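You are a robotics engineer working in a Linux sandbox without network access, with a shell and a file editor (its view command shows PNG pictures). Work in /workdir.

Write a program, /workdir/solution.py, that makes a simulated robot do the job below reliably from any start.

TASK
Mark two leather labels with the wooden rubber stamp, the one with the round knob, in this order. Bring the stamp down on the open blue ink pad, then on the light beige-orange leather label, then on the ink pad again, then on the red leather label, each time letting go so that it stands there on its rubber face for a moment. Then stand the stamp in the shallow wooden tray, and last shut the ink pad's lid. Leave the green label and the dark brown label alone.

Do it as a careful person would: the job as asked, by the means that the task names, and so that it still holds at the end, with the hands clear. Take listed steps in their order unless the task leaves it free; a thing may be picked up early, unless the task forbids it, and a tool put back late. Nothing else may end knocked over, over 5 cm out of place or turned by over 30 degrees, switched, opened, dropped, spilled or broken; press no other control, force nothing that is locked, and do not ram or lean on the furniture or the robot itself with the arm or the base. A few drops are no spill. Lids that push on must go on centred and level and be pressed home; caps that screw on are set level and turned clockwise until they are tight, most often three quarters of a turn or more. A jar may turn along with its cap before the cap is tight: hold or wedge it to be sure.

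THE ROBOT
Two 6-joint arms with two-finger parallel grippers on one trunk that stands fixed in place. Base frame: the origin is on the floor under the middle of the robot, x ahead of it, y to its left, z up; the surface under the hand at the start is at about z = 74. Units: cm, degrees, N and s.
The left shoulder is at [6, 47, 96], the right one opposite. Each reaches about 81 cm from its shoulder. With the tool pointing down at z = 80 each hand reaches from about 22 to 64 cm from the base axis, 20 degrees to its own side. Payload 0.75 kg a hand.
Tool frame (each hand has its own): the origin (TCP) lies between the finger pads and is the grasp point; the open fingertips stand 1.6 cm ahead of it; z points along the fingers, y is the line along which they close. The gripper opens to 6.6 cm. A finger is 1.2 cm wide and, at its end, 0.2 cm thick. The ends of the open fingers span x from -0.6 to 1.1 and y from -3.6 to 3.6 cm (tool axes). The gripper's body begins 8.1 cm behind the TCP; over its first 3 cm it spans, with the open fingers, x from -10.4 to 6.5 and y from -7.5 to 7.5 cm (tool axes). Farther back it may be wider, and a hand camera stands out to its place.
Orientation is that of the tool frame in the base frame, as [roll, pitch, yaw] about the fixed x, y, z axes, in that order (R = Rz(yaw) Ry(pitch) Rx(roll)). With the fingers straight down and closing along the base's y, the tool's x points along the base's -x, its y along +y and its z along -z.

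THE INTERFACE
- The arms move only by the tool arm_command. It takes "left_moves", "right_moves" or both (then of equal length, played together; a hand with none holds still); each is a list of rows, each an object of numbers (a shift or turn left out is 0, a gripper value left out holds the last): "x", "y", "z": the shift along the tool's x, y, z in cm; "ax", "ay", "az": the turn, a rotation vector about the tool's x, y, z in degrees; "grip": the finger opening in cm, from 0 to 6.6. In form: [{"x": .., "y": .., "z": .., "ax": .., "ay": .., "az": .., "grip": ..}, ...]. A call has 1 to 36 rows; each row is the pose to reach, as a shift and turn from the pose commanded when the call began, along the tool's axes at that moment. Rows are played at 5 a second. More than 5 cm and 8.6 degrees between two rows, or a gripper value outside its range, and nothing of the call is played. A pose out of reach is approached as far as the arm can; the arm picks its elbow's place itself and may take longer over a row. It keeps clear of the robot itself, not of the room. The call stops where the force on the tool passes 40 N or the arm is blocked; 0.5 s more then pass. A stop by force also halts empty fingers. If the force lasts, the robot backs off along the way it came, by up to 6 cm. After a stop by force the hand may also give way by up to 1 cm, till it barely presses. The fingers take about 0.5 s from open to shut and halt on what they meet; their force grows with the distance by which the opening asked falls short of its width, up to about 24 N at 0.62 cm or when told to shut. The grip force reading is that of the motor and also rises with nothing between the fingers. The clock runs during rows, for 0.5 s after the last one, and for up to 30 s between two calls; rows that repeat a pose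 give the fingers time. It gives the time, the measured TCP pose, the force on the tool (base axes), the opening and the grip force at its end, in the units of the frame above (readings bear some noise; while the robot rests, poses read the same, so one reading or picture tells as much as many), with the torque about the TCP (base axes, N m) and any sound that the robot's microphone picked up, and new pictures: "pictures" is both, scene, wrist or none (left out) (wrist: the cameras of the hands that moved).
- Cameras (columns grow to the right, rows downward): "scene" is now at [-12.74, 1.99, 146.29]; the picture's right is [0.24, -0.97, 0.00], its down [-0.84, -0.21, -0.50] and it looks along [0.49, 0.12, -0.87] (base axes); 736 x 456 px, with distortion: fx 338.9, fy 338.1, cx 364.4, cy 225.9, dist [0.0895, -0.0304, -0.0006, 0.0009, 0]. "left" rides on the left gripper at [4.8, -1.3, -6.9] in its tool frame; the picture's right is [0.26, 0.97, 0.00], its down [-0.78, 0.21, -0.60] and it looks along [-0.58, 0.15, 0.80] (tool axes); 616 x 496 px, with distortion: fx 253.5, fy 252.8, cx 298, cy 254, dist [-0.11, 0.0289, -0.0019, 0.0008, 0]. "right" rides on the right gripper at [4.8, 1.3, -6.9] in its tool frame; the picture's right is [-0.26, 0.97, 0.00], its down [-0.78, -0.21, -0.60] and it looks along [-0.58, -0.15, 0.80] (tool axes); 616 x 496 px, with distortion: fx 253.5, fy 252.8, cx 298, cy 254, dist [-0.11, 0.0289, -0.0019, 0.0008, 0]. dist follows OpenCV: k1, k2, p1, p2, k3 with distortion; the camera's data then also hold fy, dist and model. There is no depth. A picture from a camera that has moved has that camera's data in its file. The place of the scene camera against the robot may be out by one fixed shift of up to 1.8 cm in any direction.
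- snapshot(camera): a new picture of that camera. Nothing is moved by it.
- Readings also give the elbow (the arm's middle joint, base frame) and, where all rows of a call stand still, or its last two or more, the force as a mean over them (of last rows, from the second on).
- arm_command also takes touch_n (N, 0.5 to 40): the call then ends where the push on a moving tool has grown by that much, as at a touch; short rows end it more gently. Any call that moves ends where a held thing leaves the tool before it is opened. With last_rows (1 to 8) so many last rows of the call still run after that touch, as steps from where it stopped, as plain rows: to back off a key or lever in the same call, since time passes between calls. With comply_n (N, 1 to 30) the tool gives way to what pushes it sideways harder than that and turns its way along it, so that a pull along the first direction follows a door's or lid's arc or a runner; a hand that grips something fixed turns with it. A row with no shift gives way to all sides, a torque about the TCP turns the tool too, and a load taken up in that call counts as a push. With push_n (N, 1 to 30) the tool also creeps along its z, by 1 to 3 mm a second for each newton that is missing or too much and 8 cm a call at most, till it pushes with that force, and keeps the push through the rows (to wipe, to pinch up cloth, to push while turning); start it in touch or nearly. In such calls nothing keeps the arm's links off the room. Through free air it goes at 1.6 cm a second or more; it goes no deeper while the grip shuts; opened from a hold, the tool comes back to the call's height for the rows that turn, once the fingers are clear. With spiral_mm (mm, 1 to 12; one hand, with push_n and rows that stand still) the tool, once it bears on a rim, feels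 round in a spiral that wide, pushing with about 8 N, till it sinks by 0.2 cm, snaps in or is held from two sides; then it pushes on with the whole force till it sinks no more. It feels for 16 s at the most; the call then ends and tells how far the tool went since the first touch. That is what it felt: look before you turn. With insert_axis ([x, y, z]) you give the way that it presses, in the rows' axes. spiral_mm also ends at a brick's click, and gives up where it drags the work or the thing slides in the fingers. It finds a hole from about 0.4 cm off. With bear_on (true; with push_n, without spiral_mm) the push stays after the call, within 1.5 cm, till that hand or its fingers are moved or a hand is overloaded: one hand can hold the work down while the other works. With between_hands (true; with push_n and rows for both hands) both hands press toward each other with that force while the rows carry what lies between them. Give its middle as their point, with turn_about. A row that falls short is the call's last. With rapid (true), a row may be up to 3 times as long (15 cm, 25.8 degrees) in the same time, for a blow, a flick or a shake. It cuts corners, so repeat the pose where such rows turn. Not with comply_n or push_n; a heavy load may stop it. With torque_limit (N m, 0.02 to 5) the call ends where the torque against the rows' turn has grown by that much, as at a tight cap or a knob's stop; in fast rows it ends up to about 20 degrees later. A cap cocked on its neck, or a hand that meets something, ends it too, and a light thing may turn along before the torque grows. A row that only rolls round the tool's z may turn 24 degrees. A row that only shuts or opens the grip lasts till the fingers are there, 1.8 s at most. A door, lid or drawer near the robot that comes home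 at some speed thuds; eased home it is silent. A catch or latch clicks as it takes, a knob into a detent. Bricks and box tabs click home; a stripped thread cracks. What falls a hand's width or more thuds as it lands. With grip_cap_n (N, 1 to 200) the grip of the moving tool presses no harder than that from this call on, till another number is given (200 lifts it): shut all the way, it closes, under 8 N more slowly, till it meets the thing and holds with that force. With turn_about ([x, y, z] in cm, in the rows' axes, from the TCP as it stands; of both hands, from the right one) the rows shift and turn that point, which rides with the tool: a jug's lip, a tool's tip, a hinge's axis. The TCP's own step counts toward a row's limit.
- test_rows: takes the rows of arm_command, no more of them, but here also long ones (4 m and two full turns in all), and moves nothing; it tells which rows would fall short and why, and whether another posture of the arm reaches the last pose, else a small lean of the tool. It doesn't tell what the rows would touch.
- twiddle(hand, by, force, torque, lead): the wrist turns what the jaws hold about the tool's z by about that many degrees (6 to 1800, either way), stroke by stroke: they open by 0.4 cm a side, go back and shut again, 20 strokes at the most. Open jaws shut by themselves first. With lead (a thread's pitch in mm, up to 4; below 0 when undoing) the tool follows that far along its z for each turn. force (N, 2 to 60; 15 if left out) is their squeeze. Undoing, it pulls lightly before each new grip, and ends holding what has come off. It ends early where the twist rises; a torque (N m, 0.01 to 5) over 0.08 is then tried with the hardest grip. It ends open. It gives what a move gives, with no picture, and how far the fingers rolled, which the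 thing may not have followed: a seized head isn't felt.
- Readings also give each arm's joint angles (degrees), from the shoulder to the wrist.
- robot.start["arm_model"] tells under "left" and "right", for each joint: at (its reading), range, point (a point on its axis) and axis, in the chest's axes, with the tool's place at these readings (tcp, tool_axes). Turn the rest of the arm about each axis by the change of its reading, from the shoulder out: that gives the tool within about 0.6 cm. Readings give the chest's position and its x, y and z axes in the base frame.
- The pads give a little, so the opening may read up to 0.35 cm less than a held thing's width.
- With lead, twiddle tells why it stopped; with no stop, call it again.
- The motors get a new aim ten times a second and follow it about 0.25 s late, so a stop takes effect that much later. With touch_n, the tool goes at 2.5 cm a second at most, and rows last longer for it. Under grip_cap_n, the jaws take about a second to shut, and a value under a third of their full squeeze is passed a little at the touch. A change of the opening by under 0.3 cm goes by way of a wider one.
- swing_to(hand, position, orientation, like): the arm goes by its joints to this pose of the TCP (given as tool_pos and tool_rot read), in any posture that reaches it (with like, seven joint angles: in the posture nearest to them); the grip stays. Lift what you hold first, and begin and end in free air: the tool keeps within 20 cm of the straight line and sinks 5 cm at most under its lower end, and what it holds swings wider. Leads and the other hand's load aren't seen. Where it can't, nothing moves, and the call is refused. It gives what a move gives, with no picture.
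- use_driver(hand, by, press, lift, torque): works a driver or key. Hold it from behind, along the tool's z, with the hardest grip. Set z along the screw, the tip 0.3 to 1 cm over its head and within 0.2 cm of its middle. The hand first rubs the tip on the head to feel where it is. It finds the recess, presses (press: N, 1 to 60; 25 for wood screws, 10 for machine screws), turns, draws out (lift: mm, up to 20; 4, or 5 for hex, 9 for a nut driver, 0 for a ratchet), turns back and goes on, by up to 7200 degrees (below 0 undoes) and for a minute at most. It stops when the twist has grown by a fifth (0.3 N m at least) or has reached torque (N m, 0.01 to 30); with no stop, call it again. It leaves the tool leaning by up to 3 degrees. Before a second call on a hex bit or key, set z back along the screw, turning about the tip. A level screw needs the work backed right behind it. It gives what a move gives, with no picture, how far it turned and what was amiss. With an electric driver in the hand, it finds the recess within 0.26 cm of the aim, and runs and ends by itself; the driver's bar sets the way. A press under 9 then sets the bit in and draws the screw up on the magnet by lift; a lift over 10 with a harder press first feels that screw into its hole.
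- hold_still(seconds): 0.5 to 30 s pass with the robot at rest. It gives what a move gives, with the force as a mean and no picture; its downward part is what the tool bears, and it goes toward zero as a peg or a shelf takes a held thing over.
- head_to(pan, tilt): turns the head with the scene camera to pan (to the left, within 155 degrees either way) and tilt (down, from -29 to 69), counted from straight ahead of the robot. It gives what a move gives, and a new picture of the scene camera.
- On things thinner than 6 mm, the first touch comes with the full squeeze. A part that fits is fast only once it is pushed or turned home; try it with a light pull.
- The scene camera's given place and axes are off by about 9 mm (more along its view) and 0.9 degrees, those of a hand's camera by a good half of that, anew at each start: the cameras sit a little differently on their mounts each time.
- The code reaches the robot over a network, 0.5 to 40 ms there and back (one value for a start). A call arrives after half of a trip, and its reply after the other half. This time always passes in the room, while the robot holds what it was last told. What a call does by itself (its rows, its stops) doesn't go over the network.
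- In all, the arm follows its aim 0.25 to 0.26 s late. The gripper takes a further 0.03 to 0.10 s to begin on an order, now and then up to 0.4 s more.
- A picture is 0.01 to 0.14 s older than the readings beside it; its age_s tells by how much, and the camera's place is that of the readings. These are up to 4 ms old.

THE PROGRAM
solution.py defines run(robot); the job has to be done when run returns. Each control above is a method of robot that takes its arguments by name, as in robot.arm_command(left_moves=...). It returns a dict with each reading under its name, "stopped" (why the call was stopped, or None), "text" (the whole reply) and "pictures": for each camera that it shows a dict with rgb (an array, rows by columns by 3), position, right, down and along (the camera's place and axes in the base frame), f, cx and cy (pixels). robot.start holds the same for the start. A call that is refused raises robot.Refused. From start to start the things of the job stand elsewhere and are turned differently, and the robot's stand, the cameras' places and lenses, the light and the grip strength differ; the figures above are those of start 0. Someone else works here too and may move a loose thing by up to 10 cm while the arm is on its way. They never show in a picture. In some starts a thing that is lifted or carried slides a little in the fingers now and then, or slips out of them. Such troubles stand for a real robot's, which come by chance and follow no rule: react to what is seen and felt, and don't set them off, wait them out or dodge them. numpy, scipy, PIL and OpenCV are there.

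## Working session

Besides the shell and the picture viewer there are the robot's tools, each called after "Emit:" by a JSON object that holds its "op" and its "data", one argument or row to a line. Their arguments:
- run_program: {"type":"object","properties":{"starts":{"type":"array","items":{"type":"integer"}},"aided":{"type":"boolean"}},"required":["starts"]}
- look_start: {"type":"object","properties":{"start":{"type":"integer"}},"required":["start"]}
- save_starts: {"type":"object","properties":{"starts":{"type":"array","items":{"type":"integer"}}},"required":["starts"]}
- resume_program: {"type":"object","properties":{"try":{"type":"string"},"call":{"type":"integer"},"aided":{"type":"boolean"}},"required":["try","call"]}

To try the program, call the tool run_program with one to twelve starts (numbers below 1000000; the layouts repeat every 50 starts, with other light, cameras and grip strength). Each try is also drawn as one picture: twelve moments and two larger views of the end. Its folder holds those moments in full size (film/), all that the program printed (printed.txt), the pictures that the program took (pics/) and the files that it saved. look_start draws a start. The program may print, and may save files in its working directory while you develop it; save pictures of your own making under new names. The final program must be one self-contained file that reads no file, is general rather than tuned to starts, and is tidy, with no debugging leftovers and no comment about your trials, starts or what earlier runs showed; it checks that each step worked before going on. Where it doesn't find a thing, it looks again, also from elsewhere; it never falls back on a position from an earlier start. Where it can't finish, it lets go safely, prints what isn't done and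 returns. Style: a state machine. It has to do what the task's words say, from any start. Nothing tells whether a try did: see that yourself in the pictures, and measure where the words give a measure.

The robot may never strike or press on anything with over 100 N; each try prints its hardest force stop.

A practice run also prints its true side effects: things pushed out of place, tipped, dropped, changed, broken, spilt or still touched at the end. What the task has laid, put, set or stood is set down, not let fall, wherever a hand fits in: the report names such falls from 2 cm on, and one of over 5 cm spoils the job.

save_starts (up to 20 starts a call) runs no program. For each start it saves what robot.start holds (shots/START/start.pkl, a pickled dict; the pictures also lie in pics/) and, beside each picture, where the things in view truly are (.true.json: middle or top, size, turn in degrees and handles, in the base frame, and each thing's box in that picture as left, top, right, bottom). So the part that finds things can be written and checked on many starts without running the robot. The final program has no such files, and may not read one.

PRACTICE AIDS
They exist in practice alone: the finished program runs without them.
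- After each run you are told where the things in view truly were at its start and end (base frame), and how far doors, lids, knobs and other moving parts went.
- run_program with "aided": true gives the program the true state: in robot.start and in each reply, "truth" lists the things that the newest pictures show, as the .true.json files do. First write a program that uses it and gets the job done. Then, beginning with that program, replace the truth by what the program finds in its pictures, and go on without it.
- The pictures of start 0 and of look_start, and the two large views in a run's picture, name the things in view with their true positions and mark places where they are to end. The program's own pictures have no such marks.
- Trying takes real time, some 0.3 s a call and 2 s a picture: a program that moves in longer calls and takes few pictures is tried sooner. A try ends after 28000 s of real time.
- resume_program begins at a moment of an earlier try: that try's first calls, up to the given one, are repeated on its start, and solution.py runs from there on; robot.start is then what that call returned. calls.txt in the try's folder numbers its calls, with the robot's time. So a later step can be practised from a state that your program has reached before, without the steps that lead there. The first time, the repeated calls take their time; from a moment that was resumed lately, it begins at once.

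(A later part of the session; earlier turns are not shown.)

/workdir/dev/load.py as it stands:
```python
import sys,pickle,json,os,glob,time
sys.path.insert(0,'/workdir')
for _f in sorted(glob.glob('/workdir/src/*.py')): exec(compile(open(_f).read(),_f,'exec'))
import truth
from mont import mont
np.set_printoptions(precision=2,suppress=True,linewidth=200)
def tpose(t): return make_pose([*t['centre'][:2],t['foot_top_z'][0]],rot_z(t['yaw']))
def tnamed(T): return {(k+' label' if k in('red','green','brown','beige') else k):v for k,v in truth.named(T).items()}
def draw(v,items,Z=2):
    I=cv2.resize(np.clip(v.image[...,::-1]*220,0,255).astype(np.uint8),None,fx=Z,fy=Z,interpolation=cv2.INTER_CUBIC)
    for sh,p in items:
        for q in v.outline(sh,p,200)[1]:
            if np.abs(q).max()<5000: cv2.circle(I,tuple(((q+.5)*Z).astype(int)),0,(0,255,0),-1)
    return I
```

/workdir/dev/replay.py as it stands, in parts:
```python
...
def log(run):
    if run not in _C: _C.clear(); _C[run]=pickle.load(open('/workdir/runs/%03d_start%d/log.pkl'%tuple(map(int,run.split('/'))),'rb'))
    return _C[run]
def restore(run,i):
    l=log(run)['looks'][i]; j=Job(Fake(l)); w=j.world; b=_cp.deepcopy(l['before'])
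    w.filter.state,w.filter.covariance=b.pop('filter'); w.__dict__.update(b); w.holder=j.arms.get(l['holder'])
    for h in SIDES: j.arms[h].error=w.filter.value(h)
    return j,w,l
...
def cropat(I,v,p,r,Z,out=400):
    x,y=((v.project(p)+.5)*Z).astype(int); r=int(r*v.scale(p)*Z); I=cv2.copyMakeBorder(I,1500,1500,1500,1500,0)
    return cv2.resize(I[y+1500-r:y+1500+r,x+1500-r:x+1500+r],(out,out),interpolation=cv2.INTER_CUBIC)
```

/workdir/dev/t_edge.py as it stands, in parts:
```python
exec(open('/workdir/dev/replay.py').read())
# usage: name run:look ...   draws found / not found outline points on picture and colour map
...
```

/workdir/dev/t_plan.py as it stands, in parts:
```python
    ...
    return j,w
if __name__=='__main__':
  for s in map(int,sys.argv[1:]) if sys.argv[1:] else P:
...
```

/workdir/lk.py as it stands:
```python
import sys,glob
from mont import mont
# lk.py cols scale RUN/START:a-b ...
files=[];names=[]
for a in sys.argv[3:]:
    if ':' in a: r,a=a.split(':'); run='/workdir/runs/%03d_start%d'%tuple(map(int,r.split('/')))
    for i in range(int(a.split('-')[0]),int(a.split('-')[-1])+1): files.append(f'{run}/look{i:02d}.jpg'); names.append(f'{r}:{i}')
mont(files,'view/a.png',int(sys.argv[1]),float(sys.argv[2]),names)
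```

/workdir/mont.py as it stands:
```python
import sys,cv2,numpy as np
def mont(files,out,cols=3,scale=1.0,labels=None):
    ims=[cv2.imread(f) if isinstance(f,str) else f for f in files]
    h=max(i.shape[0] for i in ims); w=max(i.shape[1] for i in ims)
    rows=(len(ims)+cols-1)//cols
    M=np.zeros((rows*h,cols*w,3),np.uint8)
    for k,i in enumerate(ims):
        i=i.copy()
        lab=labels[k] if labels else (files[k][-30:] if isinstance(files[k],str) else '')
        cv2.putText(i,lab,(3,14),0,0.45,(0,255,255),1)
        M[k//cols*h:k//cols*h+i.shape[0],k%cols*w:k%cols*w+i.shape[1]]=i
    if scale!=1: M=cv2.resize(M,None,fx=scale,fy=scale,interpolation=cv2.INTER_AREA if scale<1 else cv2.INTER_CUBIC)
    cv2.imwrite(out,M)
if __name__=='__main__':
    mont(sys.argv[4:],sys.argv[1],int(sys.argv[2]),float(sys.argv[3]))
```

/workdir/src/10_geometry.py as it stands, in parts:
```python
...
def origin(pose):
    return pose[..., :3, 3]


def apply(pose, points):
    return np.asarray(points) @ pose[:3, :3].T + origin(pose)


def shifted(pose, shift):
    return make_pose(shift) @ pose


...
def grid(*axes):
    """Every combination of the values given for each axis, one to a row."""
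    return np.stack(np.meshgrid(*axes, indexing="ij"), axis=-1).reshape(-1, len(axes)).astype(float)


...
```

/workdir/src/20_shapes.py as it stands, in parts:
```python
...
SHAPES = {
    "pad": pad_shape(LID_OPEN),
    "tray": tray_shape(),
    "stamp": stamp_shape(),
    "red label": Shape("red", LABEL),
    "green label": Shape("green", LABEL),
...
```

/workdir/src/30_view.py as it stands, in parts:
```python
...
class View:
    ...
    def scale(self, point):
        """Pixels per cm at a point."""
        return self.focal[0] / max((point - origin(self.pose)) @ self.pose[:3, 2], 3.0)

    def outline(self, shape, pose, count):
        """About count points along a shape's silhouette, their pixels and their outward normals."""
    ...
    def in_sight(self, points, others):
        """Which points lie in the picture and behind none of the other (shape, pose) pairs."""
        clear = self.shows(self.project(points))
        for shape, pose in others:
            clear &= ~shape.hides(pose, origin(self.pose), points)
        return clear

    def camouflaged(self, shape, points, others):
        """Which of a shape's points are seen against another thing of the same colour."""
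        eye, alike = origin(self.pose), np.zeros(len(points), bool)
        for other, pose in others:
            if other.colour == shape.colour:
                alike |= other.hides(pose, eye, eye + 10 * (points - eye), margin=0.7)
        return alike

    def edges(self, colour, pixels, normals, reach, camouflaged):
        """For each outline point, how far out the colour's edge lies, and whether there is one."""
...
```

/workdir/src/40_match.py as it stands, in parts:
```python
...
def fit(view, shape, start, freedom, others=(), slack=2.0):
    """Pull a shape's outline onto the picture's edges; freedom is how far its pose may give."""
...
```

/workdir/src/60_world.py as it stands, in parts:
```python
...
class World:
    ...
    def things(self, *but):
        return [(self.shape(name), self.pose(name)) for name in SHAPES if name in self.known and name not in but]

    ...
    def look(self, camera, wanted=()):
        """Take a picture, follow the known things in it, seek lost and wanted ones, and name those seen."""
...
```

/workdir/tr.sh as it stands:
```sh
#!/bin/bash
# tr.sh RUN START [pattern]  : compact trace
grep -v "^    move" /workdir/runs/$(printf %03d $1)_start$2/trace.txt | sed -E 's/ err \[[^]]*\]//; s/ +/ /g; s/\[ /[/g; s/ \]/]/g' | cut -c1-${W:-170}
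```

Emit:
{"op": "run_program", "data": {
  "starts": [27,33,0],
  "aided": true
}}

```text
start 27: the program ran to its end; ended at 289 s after 211 calls; force stops 0; side effects: none; picture: runs/010_start27/film.png
truly, at the start (base frame, cm): rubber stamp middle [31.6, -18.9, 77.9], turned 164.0 degrees; ink pad middle [45.7, 2.2, 74.6], turned 84.0 degrees; leather label middle [48.7, 22.5, 74.2], turned 137.0 degrees; leather label middle [62.1, -13.7, 74.2], turned 175.0 degrees; label tray top [35.0, 24.4, 74.5], turned -55.0 degrees; ink pad lid middle [40.0, 2.8, 78.7], turned to 115.0 degrees (shut 0.0, open 115.0); leather label middle [31.0, 3.1, 74.2], turned -90.0 degrees; label tray middle [35.0, 24.4, 74.7], turned -55.0 degrees; row counter clear key middle [55.6, 20.4, 76.0], slid to -0.0 (shut 0.0, open 0.2); care card middle [56.5, -4.9, 74.0], turned -103.0 degrees; row counter plus key middle [55.6, 23.4, 76.0], slid to -0.0 (shut 0.0, open 0.2); leather label middle [47.0, 33.1, 74.2], turned -90.0 degrees; row counter middle [57.5, 22.1, 74.9], turned -90.0 degrees; mobile phone middle [59.5, 9.6, 74.4], turned -73.0 degrees; granny square middle [60.0, -28.0, 74.3], its own corners [[52.1, -25.0, 74.3], [57.0, -35.9, 74.3], [67.9, -31.0, 74.3], [63.0, -20.1, 74.3]], 100% lying open
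truly, at the end (base frame, cm): rubber stamp middle [35.3, 24.2, 78.4], turned 126.0 degrees; ink pad middle [45.7, 2.2, 74.6], turned 84.0 degrees; leather label middle [48.7, 22.5, 74.2], turned 137.0 degrees; leather label middle [62.0, -13.8, 74.2], turned 175.0 degrees; label tray top [35.1, 24.3, 74.5], turned -55.0 degrees; ink pad lid middle [45.9, 2.2, 75.5], turned to -0.0 degrees (shut 0.0, open 115.0); stitch chart middle [38.4, 58.2, 74.0], its own corners [[30.5, 65.5, 74.0], [30.6, 50.9, 74.0], [46.4, 51.0, 74.0], [46.3, 65.6, 74.0]], 100% lying open; leather label middle [47.0, 33.1, 74.2], turned -90.0 degrees; label tray middle [35.1, 24.3, 74.7], turned -55.0 degrees; bead bowl middle [58.0, -44.0, 76.6], turned -90.0 degrees; crochet hook middle [39.5, 67.7, 75.4], turned -8.0 degrees; pale yarn ball middle [59.0, 37.8, 78.0], turned -90.0 degrees; yarn ball middle [39.5, 72.0, 78.8], turned -90.0 degrees; mottled yarn ball middle [61.3, 46.6, 78.3], turned -90.0 degrees; stoneware plate middle [39.7, 72.1, 75.3], turned -90.0 degrees; yarn scale tare button middle [53.8, -66.4, 75.9], slid to -0.0 (shut 0.0, open 0.2)
truly, parts that move: ink pad lid turns from 0 (shut) to 115 (open) degrees: 115 at the start, -0 to 115 on the way, -0 at the end; row counter clear key slides from 0 (shut) to 2 (open) mm: -0 at the start, -0 to -0 on the way, -0 at the end; row counter plus key slides from 0 (shut) to 2 (open) mm: -0 at the start, -0 to -0 on the way, -0 at the end; winder zero key slides from 0 (shut) to 2 (open) mm: -0 at the start, -0 to -0 on the way, -0 at the end; winder crank turns from 0 (shut) to 360 (open) degrees: -0 at the start, -0 to -0 on the way, -0 at the end; press ram slides from 0 (shut) to 50 (open) mm: -0 at the start, -0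 to -0 on the way, -0 at the end; yarn scale tare button slides from 0 (shut) to 2 (open) mm: -0 at the start, -0 to -0 on the way, -0 at the end
The stamp stood on the pad.
The stamp stood on the beige label.
The stamp stood on the pad.
The stamp stood on the red label.
The stamp stood on the tray.
CHECK_END: the stamp no longer stands in the tray
The stamp was not found.
Not done: stamp on the tray, lid seen shut
looks 62 calls 211 real 350

start 33: the program ran to its end; ended at 323 s after 232 calls; force stops 0; side effects: none; picture: runs/010_start33/film.png
truly, at the start (base frame, cm): rubber stamp middle [35.3, -8.1, 77.9], turned 46.0 degrees; ink pad middle [38.8, 3.8, 74.6], turned 92.0 degrees; leather label middle [46.5, 34.5, 74.2], turned -109.0 degrees; leather label middle [46.0, -18.0, 74.2], turned -166.0 degrees; label tray top [32.9, 26.3, 74.5], turned 144.0 degrees; ink pad lid middle [33.1, 3.6, 78.7], turned to 115.0 degrees (shut 0.0, open 115.0); label tray middle [32.9, 26.3, 74.7], turned 144.0 degrees; row counter clear key middle [49.1, 25.3, 76.0], slid to -0.0 (shut 0.0, open 0.2); row counter plus key middle [49.1, 28.3, 76.0], slid to -0.0 (shut 0.0, open 0.2); care card middle [50.0, 0.0, 74.0], turned -103.0 degrees; row counter middle [51.0, 27.0, 74.9], turned -90.0 degrees; leather label middle [24.5, 8.0, 74.2], turned -90.0 degrees; leather label middle [40.5, 38.0, 74.2], turned -90.0 degrees; mobile phone middle [53.0, 14.5, 74.4], turned -73.0 degrees; granny square middle [60.0, -18.0, 74.3], its own corners [[52.1, -15.0, 74.3], [57.0, -25.9, 74.3], [67.9, -21.1, 74.3], [63.0, -10.1, 74.3]], 100% lying open; crochet hook middle [68.0, 27.0, 82.4], turned 136.0 degrees
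truly, at the end (base frame, cm): rubber stamp middle [33.2, 26.4, 78.4], turned 139.0 degrees; ink pad middle [38.8, 3.8, 74.6], turned 92.0 degrees; leather label middle [46.5, 34.4, 74.2], turned -109.0 degrees; leather label middle [46.0, -18.0, 74.2], turned -166.0 degrees; label tray top [32.9, 26.3, 74.5], turned 144.0 degrees; ink pad lid middle [39.0, 3.8, 75.5], turned to -0.0 degrees (shut 0.0, open 115.0); leather label middle [40.5, 38.0, 74.2], turned -90.0 degrees; label tray middle [32.9, 26.3, 74.7], turned 144.0 degrees; yarn scale tare button middle [53.8, -56.4, 75.9], slid to -0.0 (shut 0.0, open 0.2); row counter plus key middle [49.1, 28.3, 76.0], slid to -0.0 (shut 0.0, open 0.2); pale yarn ball middle [59.0, 47.8, 78.0], turned -90.0 degrees; stitch chart middle [38.5, 68.2, 74.0], its own corners [[30.5, 75.5, 74.0], [30.6, 60.9, 74.0], [46.4, 61.0, 74.0], [46.3, 75.6, 74.0]], 100% lying open; row counter clear key middle [49.1, 25.3, 76.0], slid to -0.0 (shut 0.0, open 0.2); row counter middle [51.0, 27.0, 74.9], turned -90.0 degrees; bead bowl middle [58.0, -34.0, 76.6], turned -90.0 degrees; mottled yarn ball middle [61.4, 56.6, 78.3], turned -90.0 degrees
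truly, parts that move: ink pad lid turns from 0 (shut) to 115 (open) degrees: 115 at the start, -0 to 115 on the way, -0 at the end; row counter clear key slides from 0 (shut) to 2 (open) mm: -0 at the start, -0 to -0 on the way, -0 at the end; row counter plus key slides from 0 (shut) to 2 (open) mm: -0 at the start, -0 to -0 on the way, -0 at the end; yarn scale tare button slides from 0 (shut) to 2 (open) mm: -0 at the start, -0 to -0 on the way, -0 at the end
The stamp stood on the pad.
The stamp stood on the beige label.
The stamp stood on the pad.
The stamp stood on the red label.
The stamp stood on the tray.
CHECK_END: the stamp no longer stands in the tray
The stamp was not found.
Not done: stamp on the tray, lid seen shut
looks 64 calls 232 real 393

start 0: the program ran to its end; ended at 410 s after 296 calls; force stops 0; side effects: none; picture: runs/010_start0/film.png
truly, at the start (base frame, cm): rubber stamp middle [42.2, -3.4, 77.9], turned -69.0 degrees; ink pad middle [48.2, 6.6, 74.6], turned 4.0 degrees; leather label middle [53.4, 26.3, 74.2], turned -132.0 degrees; leather label middle [49.0, -14.0, 74.2], turned -112.0 degrees; label tray top [38.7, 26.0, 74.5], turned 106.0 degrees; ink pad lid middle [47.8, 12.3, 78.7], turned to 115.0 degrees (shut 0.0, open 115.0); leather label middle [36.0, 6.2, 74.2], turned -90.0 degrees; label tray middle [38.7, 26.0, 74.7], turned 106.0 degrees; leather label middle [52.0, 36.2, 74.2], turned -90.0 degrees; care card middle [61.5, -1.8, 74.0], turned -103.0 degrees; row counter clear key middle [60.6, 23.5, 76.0], slid to -0.0 (shut 0.0, open 0.2); row counter plus key middle [60.6, 26.5, 76.0], slid to -0.0 (shut 0.0, open 0.2); row counter middle [62.5, 25.2, 74.9], turned -90.0 degrees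; mobile phone middle [64.5, 12.7, 74.4], turned -73.0 degrees; granny square middle [65.0, -23.0, 74.3], its own corners [[57.1, -20.0, 74.3], [62.0, -30.9, 74.3], [72.9, -26.1, 74.3], [68.0, -15.1, 74.3]], 100% lying open; pale yarn ball middle [64.0, 42.8, 78.0], turned -90.0 degrees
truly, at the end (base frame, cm): rubber stamp middle [38.8, 25.9, 78.4], turned 112.0 degrees; ink pad middle [48.4, 6.3, 74.6], turned 4.0 degrees; leather label middle [53.4, 26.3, 74.2], turned -132.0 degrees; leather label middle [49.0, -14.0, 74.2], turned -112.0 degrees; label tray top [38.7, 26.0, 74.5], turned 106.0 degrees; ink pad lid middle [48.4, 6.1, 75.5], turned to -0.0 degrees (shut 0.0, open 115.0); stitch chart middle [43.5, 63.2, 74.0], its own corners [[35.5, 70.5, 74.0], [35.6, 55.9, 74.0], [51.4, 56.0, 74.0], [51.3, 70.6, 74.0]], 100% lying open; label tray middle [38.7, 26.0, 74.7], turned 106.0 degrees; leather label middle [52.0, 36.2, 74.2], turned -90.0 degrees; crochet hook middle [44.5, 72.7, 75.4], turned -8.0 degrees; pale yarn ball middle [64.0, 42.8, 78.0], turned -90.0 degrees; yarn scale tare button middle [58.8, -61.4, 75.9], slid to -0.0 (shut 0.0, open 0.2); bead bowl middle [63.0, -39.0, 76.6], turned -90.0 degrees; yarn ball middle [44.5, 76.9, 78.8], turned -90.0 degrees; mottled yarn ball middle [66.4, 51.6, 78.3], turned -90.0 degrees; stoneware plate middle [44.7, 77.1, 75.3], turned -90.0 degrees
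truly, parts that move: ink pad lid turns from 0 (shut) to 115 (open) degrees: 115 at the start, -0 to 115 on the way, -0 at the end; row counter clear key slides from 0 (shut) to 2 (open) mm: -0 at the start, -0 to -0 on the way, -0 at the end; row counter plus key slides from 0 (shut) to 2 (open) mm: -0 at the start, -0 to -0 on the way, -0 at the end; yarn scale tare button slides from 0 (shut) to 2 (open) mm: -0 at the start, -0 to -0 on the way, -0 at the end
The stamp stood on the pad.
The stamp stood on the beige label.
The stamp stood on the pad.
The stamp stood on the red label.
The stamp stood on the tray.
CHECK_END: the stamp no longer stands in the tray
The stamp stood on the tray.
CHECK_END: the lid is not shut
CHECK_END: the stamp no longer stands in the tray
The stamp was not found.
Not done: stamp on the tray, lid seen shut
looks 88 calls 296 real 475
```

```bash
cd /workdir && W=190 ./tr.sh 10 27 | sed -n '/HAND_OVER/,$p' | head -34; echo; W=150 ./tr.sh 10 0 | sed -n '/SHUT_LID/,$p' | head -48; grep -h "  on \|!!" runs/010_*/trace.txt | awk 'NR%2==0' | cut -d'|' -f2 | tr '\n' ';' | sed 's/TRUE//g; s/  */ /g'
```

```text
HAND_OVER step 4 c126 t142.6 right q [38. 65. 43. -31. 43. 48.] w 2.72
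 look 36 c131 right tr7/98 br10/100 be9/100 st8/92 knob [0.27 -0.12 -0.02] lean 1.9 z 77.38 | true [27.7, 15.6, 81.5] tilt 1 d [0.65 0.32 -0.22]
 look 37 c133 left pa9/75 re10/62 gr3/87 st8/94 knob [-3.36 -1.43 6.04] lean 1.6 z 77.28 | true [27.6, 15.5, 81.3] tilt 1 d [0.53 0.37 -0.12]
 look 38 c135 left pa7/85 re8/27 gr5/0 re8/27 gr5/0 st8/83 S:re0/0 knob [-4.88 -0.04 -0.28] lean 0.3 z 77.41 | true [27.6, 15.5, 81.2] tilt 1 d [0.46 0.28 0.11]
 look 39 c143 left pa7/95 re7/31 gr5/0 re7/31 gr5/0 st9/88 knob [-4.74 0.09 -0.4] lean 1.7 z 77.46 | true [27.8, 15.3, 81.3] tilt 1 d [0.46 0.35 0.06]
CARRY step 4 c143 t171.9 left q [-34. 36. 130. 71. -44. -18.] w 2.91
 look 40 c145 left pa7/79 tr6/99 gr10/96 br10/97 be10/100 st9/87 knob [-4.68 0.06 -0.45] lean 1.9 z 78.50 | true [35.4, 27.1, 82.4] tilt 3 d [0.58 0.16 -0.]
SET_DOWN step 4 c145 t173.8 left q [-17. 32. 142. 45. -48. -6.] w 2.91
 look 41 c148 left pa3/54 tr5/84 gr10/82 br9/98 be4/98 pa3/25 st8/84 knob [-4.71 0.08 -0.42] lean 1.0 z 75.56 | true [35.2, 24.4, 79.5] tilt 4 d [0.66 0.18 0.06]
 look 42 c155 left tr4/77 gr10/58 br5/100 gr10/62 st9/87 knob [-4.79 0.07 -0.4] lean 0.7 z 74.69 | true [35.2, 24.2, 78.6] tilt 3 d [0.53 0.2 0.09]
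 on tray True [-0.38 -0.08 0.69] yaw 0 lean 0.7 | TRUE [0.1 -0.1] foot 74.5 yaw 0.0 tilt 3
LET_STAND step 4 c155 t181.0 left q [-24. 44. 138. 36. -55. -1.] w 2.91
 look 43 c160 left pa6/75 tr6/85 re5/0 gr10/93 br10/94 be10/100 re5/0 st9/93 knob [-2.85 0.23 5.59] lean 1.7 z 74.43 | true [35.3, 24.2, 78.4] tilt 0 d [0.5 0.38 -0.07]
 on tray True [-0.45 -0.21 0.43] yaw 1 lean 1.7 | TRUE [0.2 -0.1] foot 74.5 yaw 1.0 tilt 0
SURVEY step 5 c160 t186.8 left q [-17. 30. 147. 45. -52. -6.] w 5.03
SHUT_LID step 5 c160 t186.8 left q [-17. 30. 147. 45. -52. -6.] w 5.03
 look 44 c162 left pa10/98 re10/100 | true [35.3, 24.2, 78.4] tilt 0 d [0.5 0.38 -0.07]
SURVEY step 5 c162 t191.9 left q [-52. 46. 61. -0. 55. -2.] w 5.03
SHUT_LID step 5 c162 t191.9 left q [-52. 46. 61. -0. 55. -2.] w 5.03
 look 45 c164 left pa10/100 re10/100 | true [35.3, 24.2, 78.4] tilt 0 d [0.5 0.38 -0.07]
 !! 170 heard: thud
CHECK_END step 5 c173 t207.1 left q [-48. 52. 51. 3. 60. -3.] w 4.96
 look 46 c174 left pa7/51 re10/100 pa7/50 S:pa9/50 | true [35.3, 24.2, 78.4] tilt 0 d [0.5 0.38 -0.07]
 look 47 c175 left pa10/88 re10/100 S:st0/0 | true [35.3, 24.2, 78.4] tilt 0 d [0.5 0.38 -0.07]
 look 48 c176 scene pa10/94 tr9/99 re10/100 gr10/100 br10/100 be10/100 st10/75 | true [35.3, 24.2, 78.4] tilt 0 d [1.14 0.82 -1.05]
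 on tray False [-0.59 -1.09 -0.54] yaw 5 lean 2.3 | TRUE [0.2 -0.1] foot 74.5 yaw 1.0 tilt 0
 SETBACK the stamp no longer stands in the tray
RECOVER step 4 c176 t207.1 left q [-48. 52. 51. 3. 60. -3.] w 4.96
 look 49 c181 left pa10/93 re10/100 S:st0/0 | true [35.3, 24.2, 78.4] tilt 0 d [1.14 0.82 -1.05]
SURVEY step 4 c181 t213.5 left q [-48. 45. 50. 2. 67. -3.] w 4.96
 look 50 c182 left pa10/93 re10/100 S:st9/25
 look 51 c183 scene pa10/94 tr10/92 re10/100 gr10/100 br10/100 be10/100 S:st7/72
 look 52 c185 left pa10/100 re10/100 be3/100 be3/100 S:st3/67
 look 53 c187 scene pa10/94 tr10/93 re10/100 gr10/100 br10/100 be10/100 S:st10/69

SHUT_LID step 5 c172 t199.3 left q [-2. 32. 135. 66. -47. -14.] w 5.01
 look 46 c174 left pa10/99 re6/100 gr10/98 | true [40.1, 26.8, 78.4] tilt 0 d [-0.1 0.38 -0.07]
 !! 179 heard: thud
CHECK_END step 5 c182 t219.3 left q [-42. 59. 36. -4. 80. 35.] w 4.98
 look 47 c183 left pa6/51 re10/100 gr6/100 pa6/51 | true [40.1, 26.8, 78.4] tilt 0 d [-0.1 0.38 -0.07]
 look 48 c184 left pa10/99 re10/100 gr6/100 S:st0/0 | true [40.1, 26.8, 78.4] tilt 0 d [-0.1 0.38 -0.07]
 look 49 c185 scene pa10/99 tr9/98 re10/100 gr10/100 br10/97 be10/100 st9/89 | true [40.1, 26.8, 78.4] tilt 0 d [0.82 1.08 -1.53]
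 on tray False [0.85 -3.62 -0.97] yaw 14 lean 7.7 | TRUE [1.4 0.8] foot 74.5 yaw 16.0 tilt 0
 SETBACK the stamp no longer stands in the tray
RECOVER step 4 c185 t219.3 left q [-42. 59. 36. -4. 80. 35.] w 4.98
 look 50 c190 left pa10/99 re10/100 gr9/98 S:st0/0 | true [40.1, 26.8, 78.4] tilt 0 d [0.82 1.08 -1.53]
SURVEY step 4 c190 t225.9 left q [-41. 58. 23. -4. 93. 34.] w 4.98
 look 51 c191 left pa10/99 re9/100 gr9/100 S:st0/0
 look 52 c192 scene pa10/98 tr10/92 re10/100 gr10/100 br10/97 be10/100 S:st8/75
 !! 193 left hand out of reach, approached as far as the arm can: row 7 (row 7: joint 5 at its end (1 is at the shoulder); short by 0.7 cm and 3.0 deg
 look 53 c195 scene pa10/99 tr10/92 re10/100 gr10/100 br10/100 be10/100 S:st8/80
 look 54 c197 left pa6/91 tr10/93 gr4/0 br3/62 be10/100 gr4/0 br3/62 S:st10/79
 look 55 c200 right re10/100 be7/98 S:st5/89
 look 56 c203 left pa8/82 tr6/99 re10/100 gr10/98 br10/98 be10/100 S:st10/55
 look 57 c206 right pa7/98 re10/99 gr6/100 S:st0/0
 look 58 c209 left pa8/89 tr5/92 re10/100 gr10/100 be10/100 S:st10/53
 look 59 c212 right pa9/100 tr10/90 re10/98 gr10/100 br10/89 be10/100 S:st8/91 knob [-42.93 1.72 18.1] lean 19.7 z 74.29 | true [40.1, 26.8, 78.4] til
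APPROACH step 4 c213 t280.2 left q [-2. -2. 109. 0. 74. 50.] w 4.98
 look 60 c215 left pa3/89 tr7/99 br9/97 be10/100 pa3/89 st10/71 knob [-0.48 -0.59 5.46] lean 19.1 z 75.05 | true [40.1, 26.8, 78.4] tilt 0 d [-0.37 0.
SURVEY step 4 c215 t283.3 left q [-40. 33. 90. 19. 66. -8.] w 4.98
APPROACH step 4 c215 t283.3 left q [-40. 33. 90. 19. 66. -8.] w 4.98
 look 61 c217 left pa5/100 tr7/100 br10/98 be7/98 st10/75 knob [-0.42 -0.15 6.42] lean 17.4 z 74.73 | true [40.1, 26.8, 78.4] tilt 0 d [-0.21 0.51 -0.
GRASP step 4 c217 t285.0 left q [-40. 27. 98. 19. 56. 2.] w 4.98
 look 62 c220 left pa5/98 tr5/100 br10/98 be3/100 st10/76 knob [-0.07 -0.01 -0.06] lean 14.2 z 74.66 | true [40.1, 26.8, 78.4] tilt 0 d [-0.27 0.5 -0.
 look 63 c224 left tr5/100 br10/98 st8/79 knob [-0.35 0.09 0.21] lean 2.2 z 77.66 | true [40.0, 26.8, 81.8] tilt 0 d [0.02 0.35 -0.25]
CARRY step 4 c224 t291.6 left q [-37. 30. 100. 19. 48. 2.] w 2.72
 look 64 c226 left pa6/96 tr6/100 br10/100 be7/100 st7/91 knob [-0.07 0.04 -0.02] lean 3.5 z 78.84 | true [38.5, 26.0, 82.8] tilt 2 d [-0.23 0.55 -0.0
SET_DOWN step 4 c226 t292.8 left q [-38. 25. 105. 18. 43. 14.] w 2.72
 look 65 c229 left pa6/96 tr5/100 br10/100 be4/87 st7/94 knob [-0.03 0.04 -0.05] lean 3.3 z 75.51 | true [38.6, 26.0, 79.4] tilt 2 d [-0.3 0.53 0.1]
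 look 66 c234 left pa6/100 tr5/99 br10/99 be3/90 st8/94 knob [-0.1 0.08 -0.] lean 0.5 z 74.58 | true [38.8, 25.9, 78.5] tilt 2 d [-0.19 0.46 -0.02]
 on tray True [-0.1 -0.12 0.58] yaw 6 lean 0.5 | TRUE [0.1 -0.1] foot 74.5 yaw 6.0 tilt 2
LET_STAND step 4 c234 t298.4 left q [-40. 34. 103. 23. 43. 6.] w 2.72
 look 67 c239 left pa8/95 tr8/99 re9/97 br10/98 be7/98 st10/85 knob [-0.05 -0.29 7.37] lean 1.5 z 73.95 | true [38.8, 25.9, 78.4] tilt 0 d [0.2 0.5 -0
 on tray True [-0.12 -0.32 -0.05] yaw 9 lean 1.5 | TRUE [0.1 -0.1] foot 74.5 yaw 6.0 tilt 0
SURVEY step 5 c239 t304.2 left q [-42. 25. 100. 19. 54. 9.] w 5.01
CHECK_END step 5 c239 t304.2 left q [-42. 25. 100. 19. 54. 9.] w 5.01
 look 68 c240 left pa8/97 tr8/99 re9/99 br10/98 be7/98 | true [38.8, 25.9, 78.4] tilt 0 d [0.2 0.5 -0.55]
 look 69 c241 left pa8/99 tr8/98 re9/97 br10/98 be7/98 st10/90 knob [-0.06 -0.29 7.41] lean 1.5 z 73.92 | true [38.8, 25.9, 78.4] tilt 0 d [0.23 0.48 
 on tray True [-0.15 -0.32 -0.08] yaw 8 lean 1.5 | TRUE [0.1 -0.1] foot 74.5 yaw 6.0 tilt 0
 SETBACK the lid is not shut
RECOVER step 5 c241 t304.2 left q [-42. 25. 100. 19. 54. 9.] w 5.01
 look 70 c246 left pa8/83 tr10/100 re7/100 br10/98 be10/100 st10/96 knob [0.05 -1.03 14.32] lean 1.3 z 73.52 | true [38.8, 25.9, 78.4] tilt 0 d [0.29 
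SURVEY step 5 c246 t310.9 left q [-44. 19. 95. 18. 65. 11.] w 5.01
 [ 0.1 -0.2] foot 75.3 yaw -4.0 tilt 0; [ 0.2 -0.1] foot 74.3 yaw 1.0 tilt 1; [ 0.3 -0.4] foot 75.3 yaw 0.0 tilt 4; [ 0.2 -0.2] foot 75.3 yaw 0.0 tilt 0; [0.3 0.1] foot 74.3 yaw 0.0 tilt 0; [1.4 0.8] foot 74.5 yaw 16.0 tilt 0; [1.4 0.8] foot 74.5 yaw 16.0 tilt 0; [ 0.1 -0.1] foot 74.5 yaw 6.0 tilt 2; [ 0.1 -0.1] foot 74.5 yaw 6.0 tilt 0; [0.4 0.2] foot 75.3 yaw 1.0 tilt 1; [0.4 0.2] foot 75.3 yaw 1.0 tilt 0; [0.2 0. ] foot 74.3 yaw 1.0 tilt 0; [ 0.2 -0.1] foot 75.3 yaw 0.0 tilt 0; [0.6 0.4] foot 74.3 yaw 4.0 tilt 2; [ 0.1 -0.1] foot 74.5 yaw 0.0 tilt 3; !! 170 heard: thud; [0.2 0.1] foot 75.3 yaw 1.0 tilt 0; [0.2 0.1] foot 75.3 yaw 1.0 tilt 0; [ 0.1 -0.2] foot 74.3 yaw -1.0 tilt 0; [ 0.3 -0.2] foot 75.3 yaw 0.0 tilt 0; [0.1 0.1] foot 74.3 yaw -1.0 tilt 0; [0.3 0. ] foot 74.5 yaw -5.0 tilt 0; !! 192 heard: thud; !! 206 left hand out of reach, approached as far as the arm can: row 8 (row 8: joint 5 at its end (1 is at the shoulder); short by 0.6 cm and 2.0 degrees);
```

```bash
cd /workdir && export OMP_NUM_THREADS=1 OPENBLAS_NUM_THREADS=1 && cat > dev/t_true.py <<'E'
exec(open('/workdir/dev/replay.py').read())
# crops of the stamp with the edge finder's verdict at the (fitted from) true pose
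def true_stamp(run,i):
    for l in log(run)['looks'][i::-1]:
        for t in l['truth']:
            if t['name']=='rubber stamp': return t
if __name__=='__main__':
  tiles=[]
  for a in sys.argv[1:]:
    if ':' in a: run,a=a.split(':')
    i=int(a); j,w,l=restore(run,i); w.look(l['camera']); v=w.views[l['camera']]; sh=SHAPES['stamp']
    p=tpose(true_stamp(run,i)); oth=w.things('stamp')
    m=max((fit(v,sh,shifted(p,d),np.array([1,1,.2,1,1,3]),oth,.6) for d in grid([-.5,0,.5],[-.5,0,.5],[0])),key=merit); p=m.pose; print(run,i,'%.2f %.2f'%(m.visible,m.support))
    pts,px,nr=v.outline(sh,p,190); vis=v.in_sight(apply(p,pts),oth)
    off,found=v.edges(sh.colour,px,nr,max(2.5,.15*sh.grain*v.scale(origin(p))),v.camouflaged(sh,apply(p,pts),oth))
    Z=6
    for k in (0,1):
        I=cv2.resize(np.clip(v.image[...,::-1]*300,0,255).astype(np.uint8),None,fx=Z,fy=Z,interpolation=cv2.INTER_CUBIC)
        for q,o,f,s in zip(px,off,found,vis):
            c=(128,128,128) if not s else (0,255,0) if f and abs(o)<.6+.06*v.scale(origin(p)) else (0,255,255) if f else (0,0,255)
            if k: cv2.circle(I,tuple(((q+.5)*Z).astype(int)),max(1,int(v.scale(origin(p))/3.5)),c,-1)
        I=cropat(I,v,apply(p,sh.middle),12*sh.grain,Z,266); tiles.append(I if l['camera']=='scene' else I[::-1,::-1])
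  while len(tiles)%6: tiles.append(tiles[0]*0)
  cv2.imwrite('view/a.png',np.vstack([np.hstack(tiles[k:k+6]) for k in range(0,len(tiles),6)]))
E
python dev/t_true.py 10/0:49 54 56 59 60 62 67 10/27:48 53 10/33:53 9/4:67 68
```

```text
10/0 49 1.00 0.85
10/0 54 1.00 0.84
10/0 56 1.00 0.83
10/0 59 1.00 0.81
10/0 60 0.94 0.97
10/0 62 1.00 0.95
10/0 67 1.00 0.88
10/27 48 1.00 0.76
10/27 53 1.00 0.79
10/33 53 0.51 0.89
9/4 67 1.00 0.90
9/4 68 0.84 0.86
```

View /workdir/view/a.png

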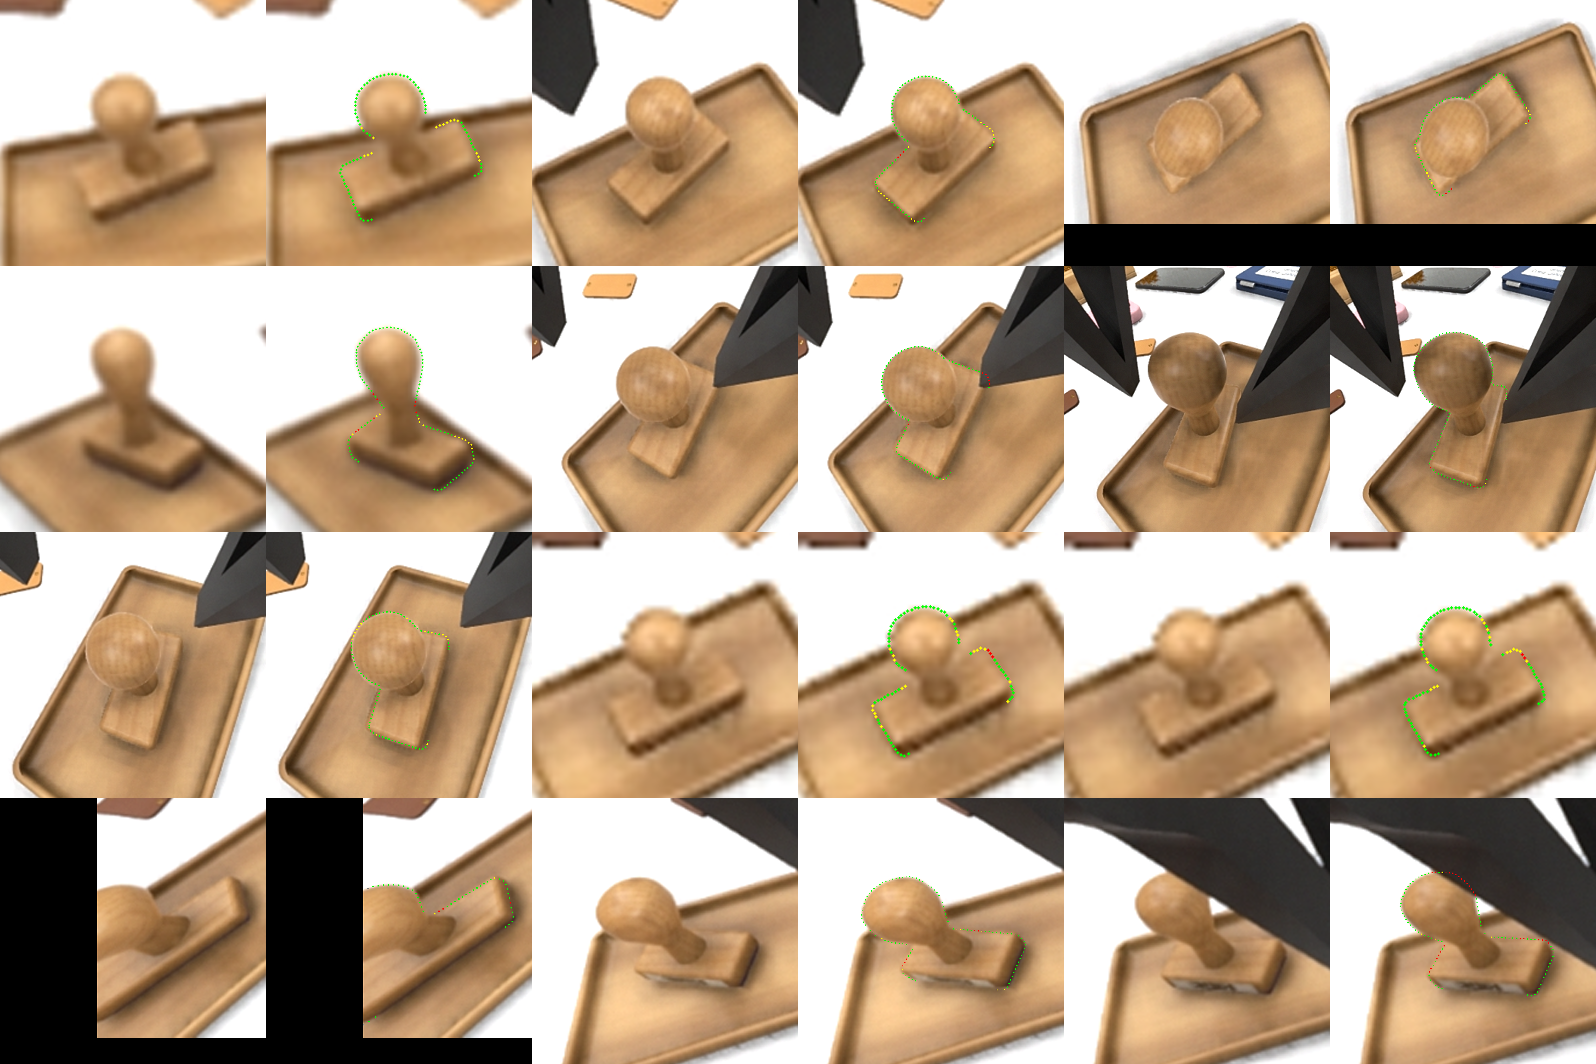

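```bash
cd /workdir && sed -n '/CARRY step 3/,/HAND_OVER/p' runs/010_start27/trace.txt | sed -E 's/ +/ /g; s/\[ /[/g; s/ \]/]/g' | cut -c1-220; python lk.py 3 0.85 10/27:29-31 37-39 42 44 46
```

```text
CARRY step 3 c103 t119.8 right q [47. 64. 41. 19. 55. -52.] w 2.66
 move c104 right n20 to [56.5 -7.4 84.3] miss [-0.23 0.32 0.06] 0.7 dq [0.2 -0. -0.3 0.7 0.2 -0.8] F [4.7, 6.6, 5.0]
 look 29 c105 right re10/100 st8/89 err [-0.4 -1.3 0.3 4.4 0.9 -2.1] knob [-0.06 -0.11 -0.09] lean 2.1 z 78.00 | true [55.8, -7.7, 81.5] tilt 2 d [0.63 -0.23 0.4]
SET_DOWN step 3 c105 t124.5 right q [46. 65. 41. -30. 55. 52.] w 2.66
 move c106 right n4 to [62.4 -13.4 82.9] miss [-0.43 0.2 -0.38] 0.9 dq [0.2 -0.2 0.8 0.8 -0.2 -0.2] F [-23.1, -17.7, 4.0]
 move c107 right n2 to [62.7 -13.6 81.3] miss [-0.11 0.06 -0.17] 0.2 dq [0.1 0.1 0.2 -0.1 -0.1 0.3] F [-20.0, -15.7, 3.8]
 look 30 c108 right st8/84 err [-0.4 -1.3 0.3 4.4 0.9 -2.1] knob [-0.04 -0.1 -0.1] lean 0.4 z 75.35 | true [62.3, -13.5, 78.8] tilt 3 d [0.48 -0.28 0.45]
 move c109 right n1 to [62.8 -13.5 81.1] miss [-0.01 0.11 -0.04] 0.3 dq [0.1 0.2 -0.3 0.1 0.2 -0.3] F [-19.8, -15.9, 5.0]
 move c110 right n2 to [62.9 -13.6 80.9] miss [0.11 0.1 0.29] 0.6 dq [-0. -0.3 0.2 -0.1 -0.5 0.1] F [7.4, 5.8, 6.1]
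 move c111 right n1 to [63. -13.5 80.8] miss [0.2 0.13 0.6] 0.7 dq [-0. -0.4 -0.3 0.1 -0.1 -0.4] F [-23.1, -19.0, 5.2]
 look 31 c113 right st8/94 err [-0.4 -1.3 0.3 4.4 0.9 -2.1] knob [-0.04 -0.09 -0.12] lean 0.8 z 74.87 | true [62.7, -13.3, 78.3] tilt 2 d [0.47 -0.2 0.47]
 on red label True [-0.25 -0.36 0.87] yaw 5 lean 0.8 | TRUE [0.6 0.4] foot 74.3 yaw 4.0 tilt 2
LET_STAND step 3 c113 t130.2 right q [38. 71. 37. -30. 48. 45.] w 2.61
 move c116 right n7 to [60.5 -13.4 86.4] miss [0.06 0. -0.14] 0.2 dq [-0.1 0.1 0. 0.2 -0.3 -0.1] F [22.2, 17.3, -4.4]
 look 32 c118 right st10/98 err [-0.4 -1.3 0.3 4.4 0.9 -2.1] knob [0.54 0.09 6.2] lean 2.4 z 74.76 | true [62.9, -13.3, 78.2] tilt 0 d [0.4 0.03 0.46]
 on red label True [-0.23 -0.63 0.76] yaw 4 lean 2.4 | TRUE [0.8 0.4] foot 74.3 yaw 3.0 tilt 0
SURVEY step 4 c118 t135.8 right q [39. 60. 47. -30. 49. 47.] w 5.05
APPROACH step 4 c118 t135.8 right q [39. 60. 47. -30. 49. 47.] w 5.05
 move c119 right n2 to [60.3 -13.4 86.4] miss [-0.05 0.1 -0.04] 0.4 dq [-0. 0. -0.1 0.7 -0. -0.5] F [20.3, 18.1, -4.7]
 look 33 c120 right re3/94 re3/94 st10/100 err [-0.4 -1.3 0.3 4.4 0.9 -2.1] knob [0.92 0.04 6.09] lean 2.3 z 74.79 | true [62.9, -13.3, 78.2] tilt 0 d [0.24 0.22 0.49]
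GRASP step 4 c120 t136.9 right q [39. 57. 53. -34. 41. 53.] w 5.05
 move c121 right n7 to [63.1 -13.1 81.1] miss [-0.03 -0.01 0.17] 0.2 dq [0. -0.2 0.1 -0.1 0.2 -0.] F [-20.7, -15.4, 5.0]
 look 34 c122 right re5/61 st10/100 err [-0.1 -1.5 0. 4.2 0.6 -2.3] knob [0.12 -0.27 0.04] lean 1.5 z 74.61 | true [62.9, -13.3, 78.2] tilt 0 d [0.53 -0.02 0.3]
 move c125 right n4 to [63.5 -13. 84.] miss [0. 0.05 -0.34] 0.3 dq [-0. 0.4 -0.2 0.2 -0.1 -0.2] F [-4.4, -2.7, -8.8]
 look 35 c126 right st8/99 err [-0.1 -1.5 0. 4.2 0.6 -2.3] knob [0.15 -0.05 0.06] lean 0.6 z 77.78 | true [62.8, -13.0, 81.4] tilt 1 d [0.65 -0.02 0.28]
HAND_OVER step 4 c126 t142.6 right q [38. 65. 43. -31. 43. 48.] w 2.72
```

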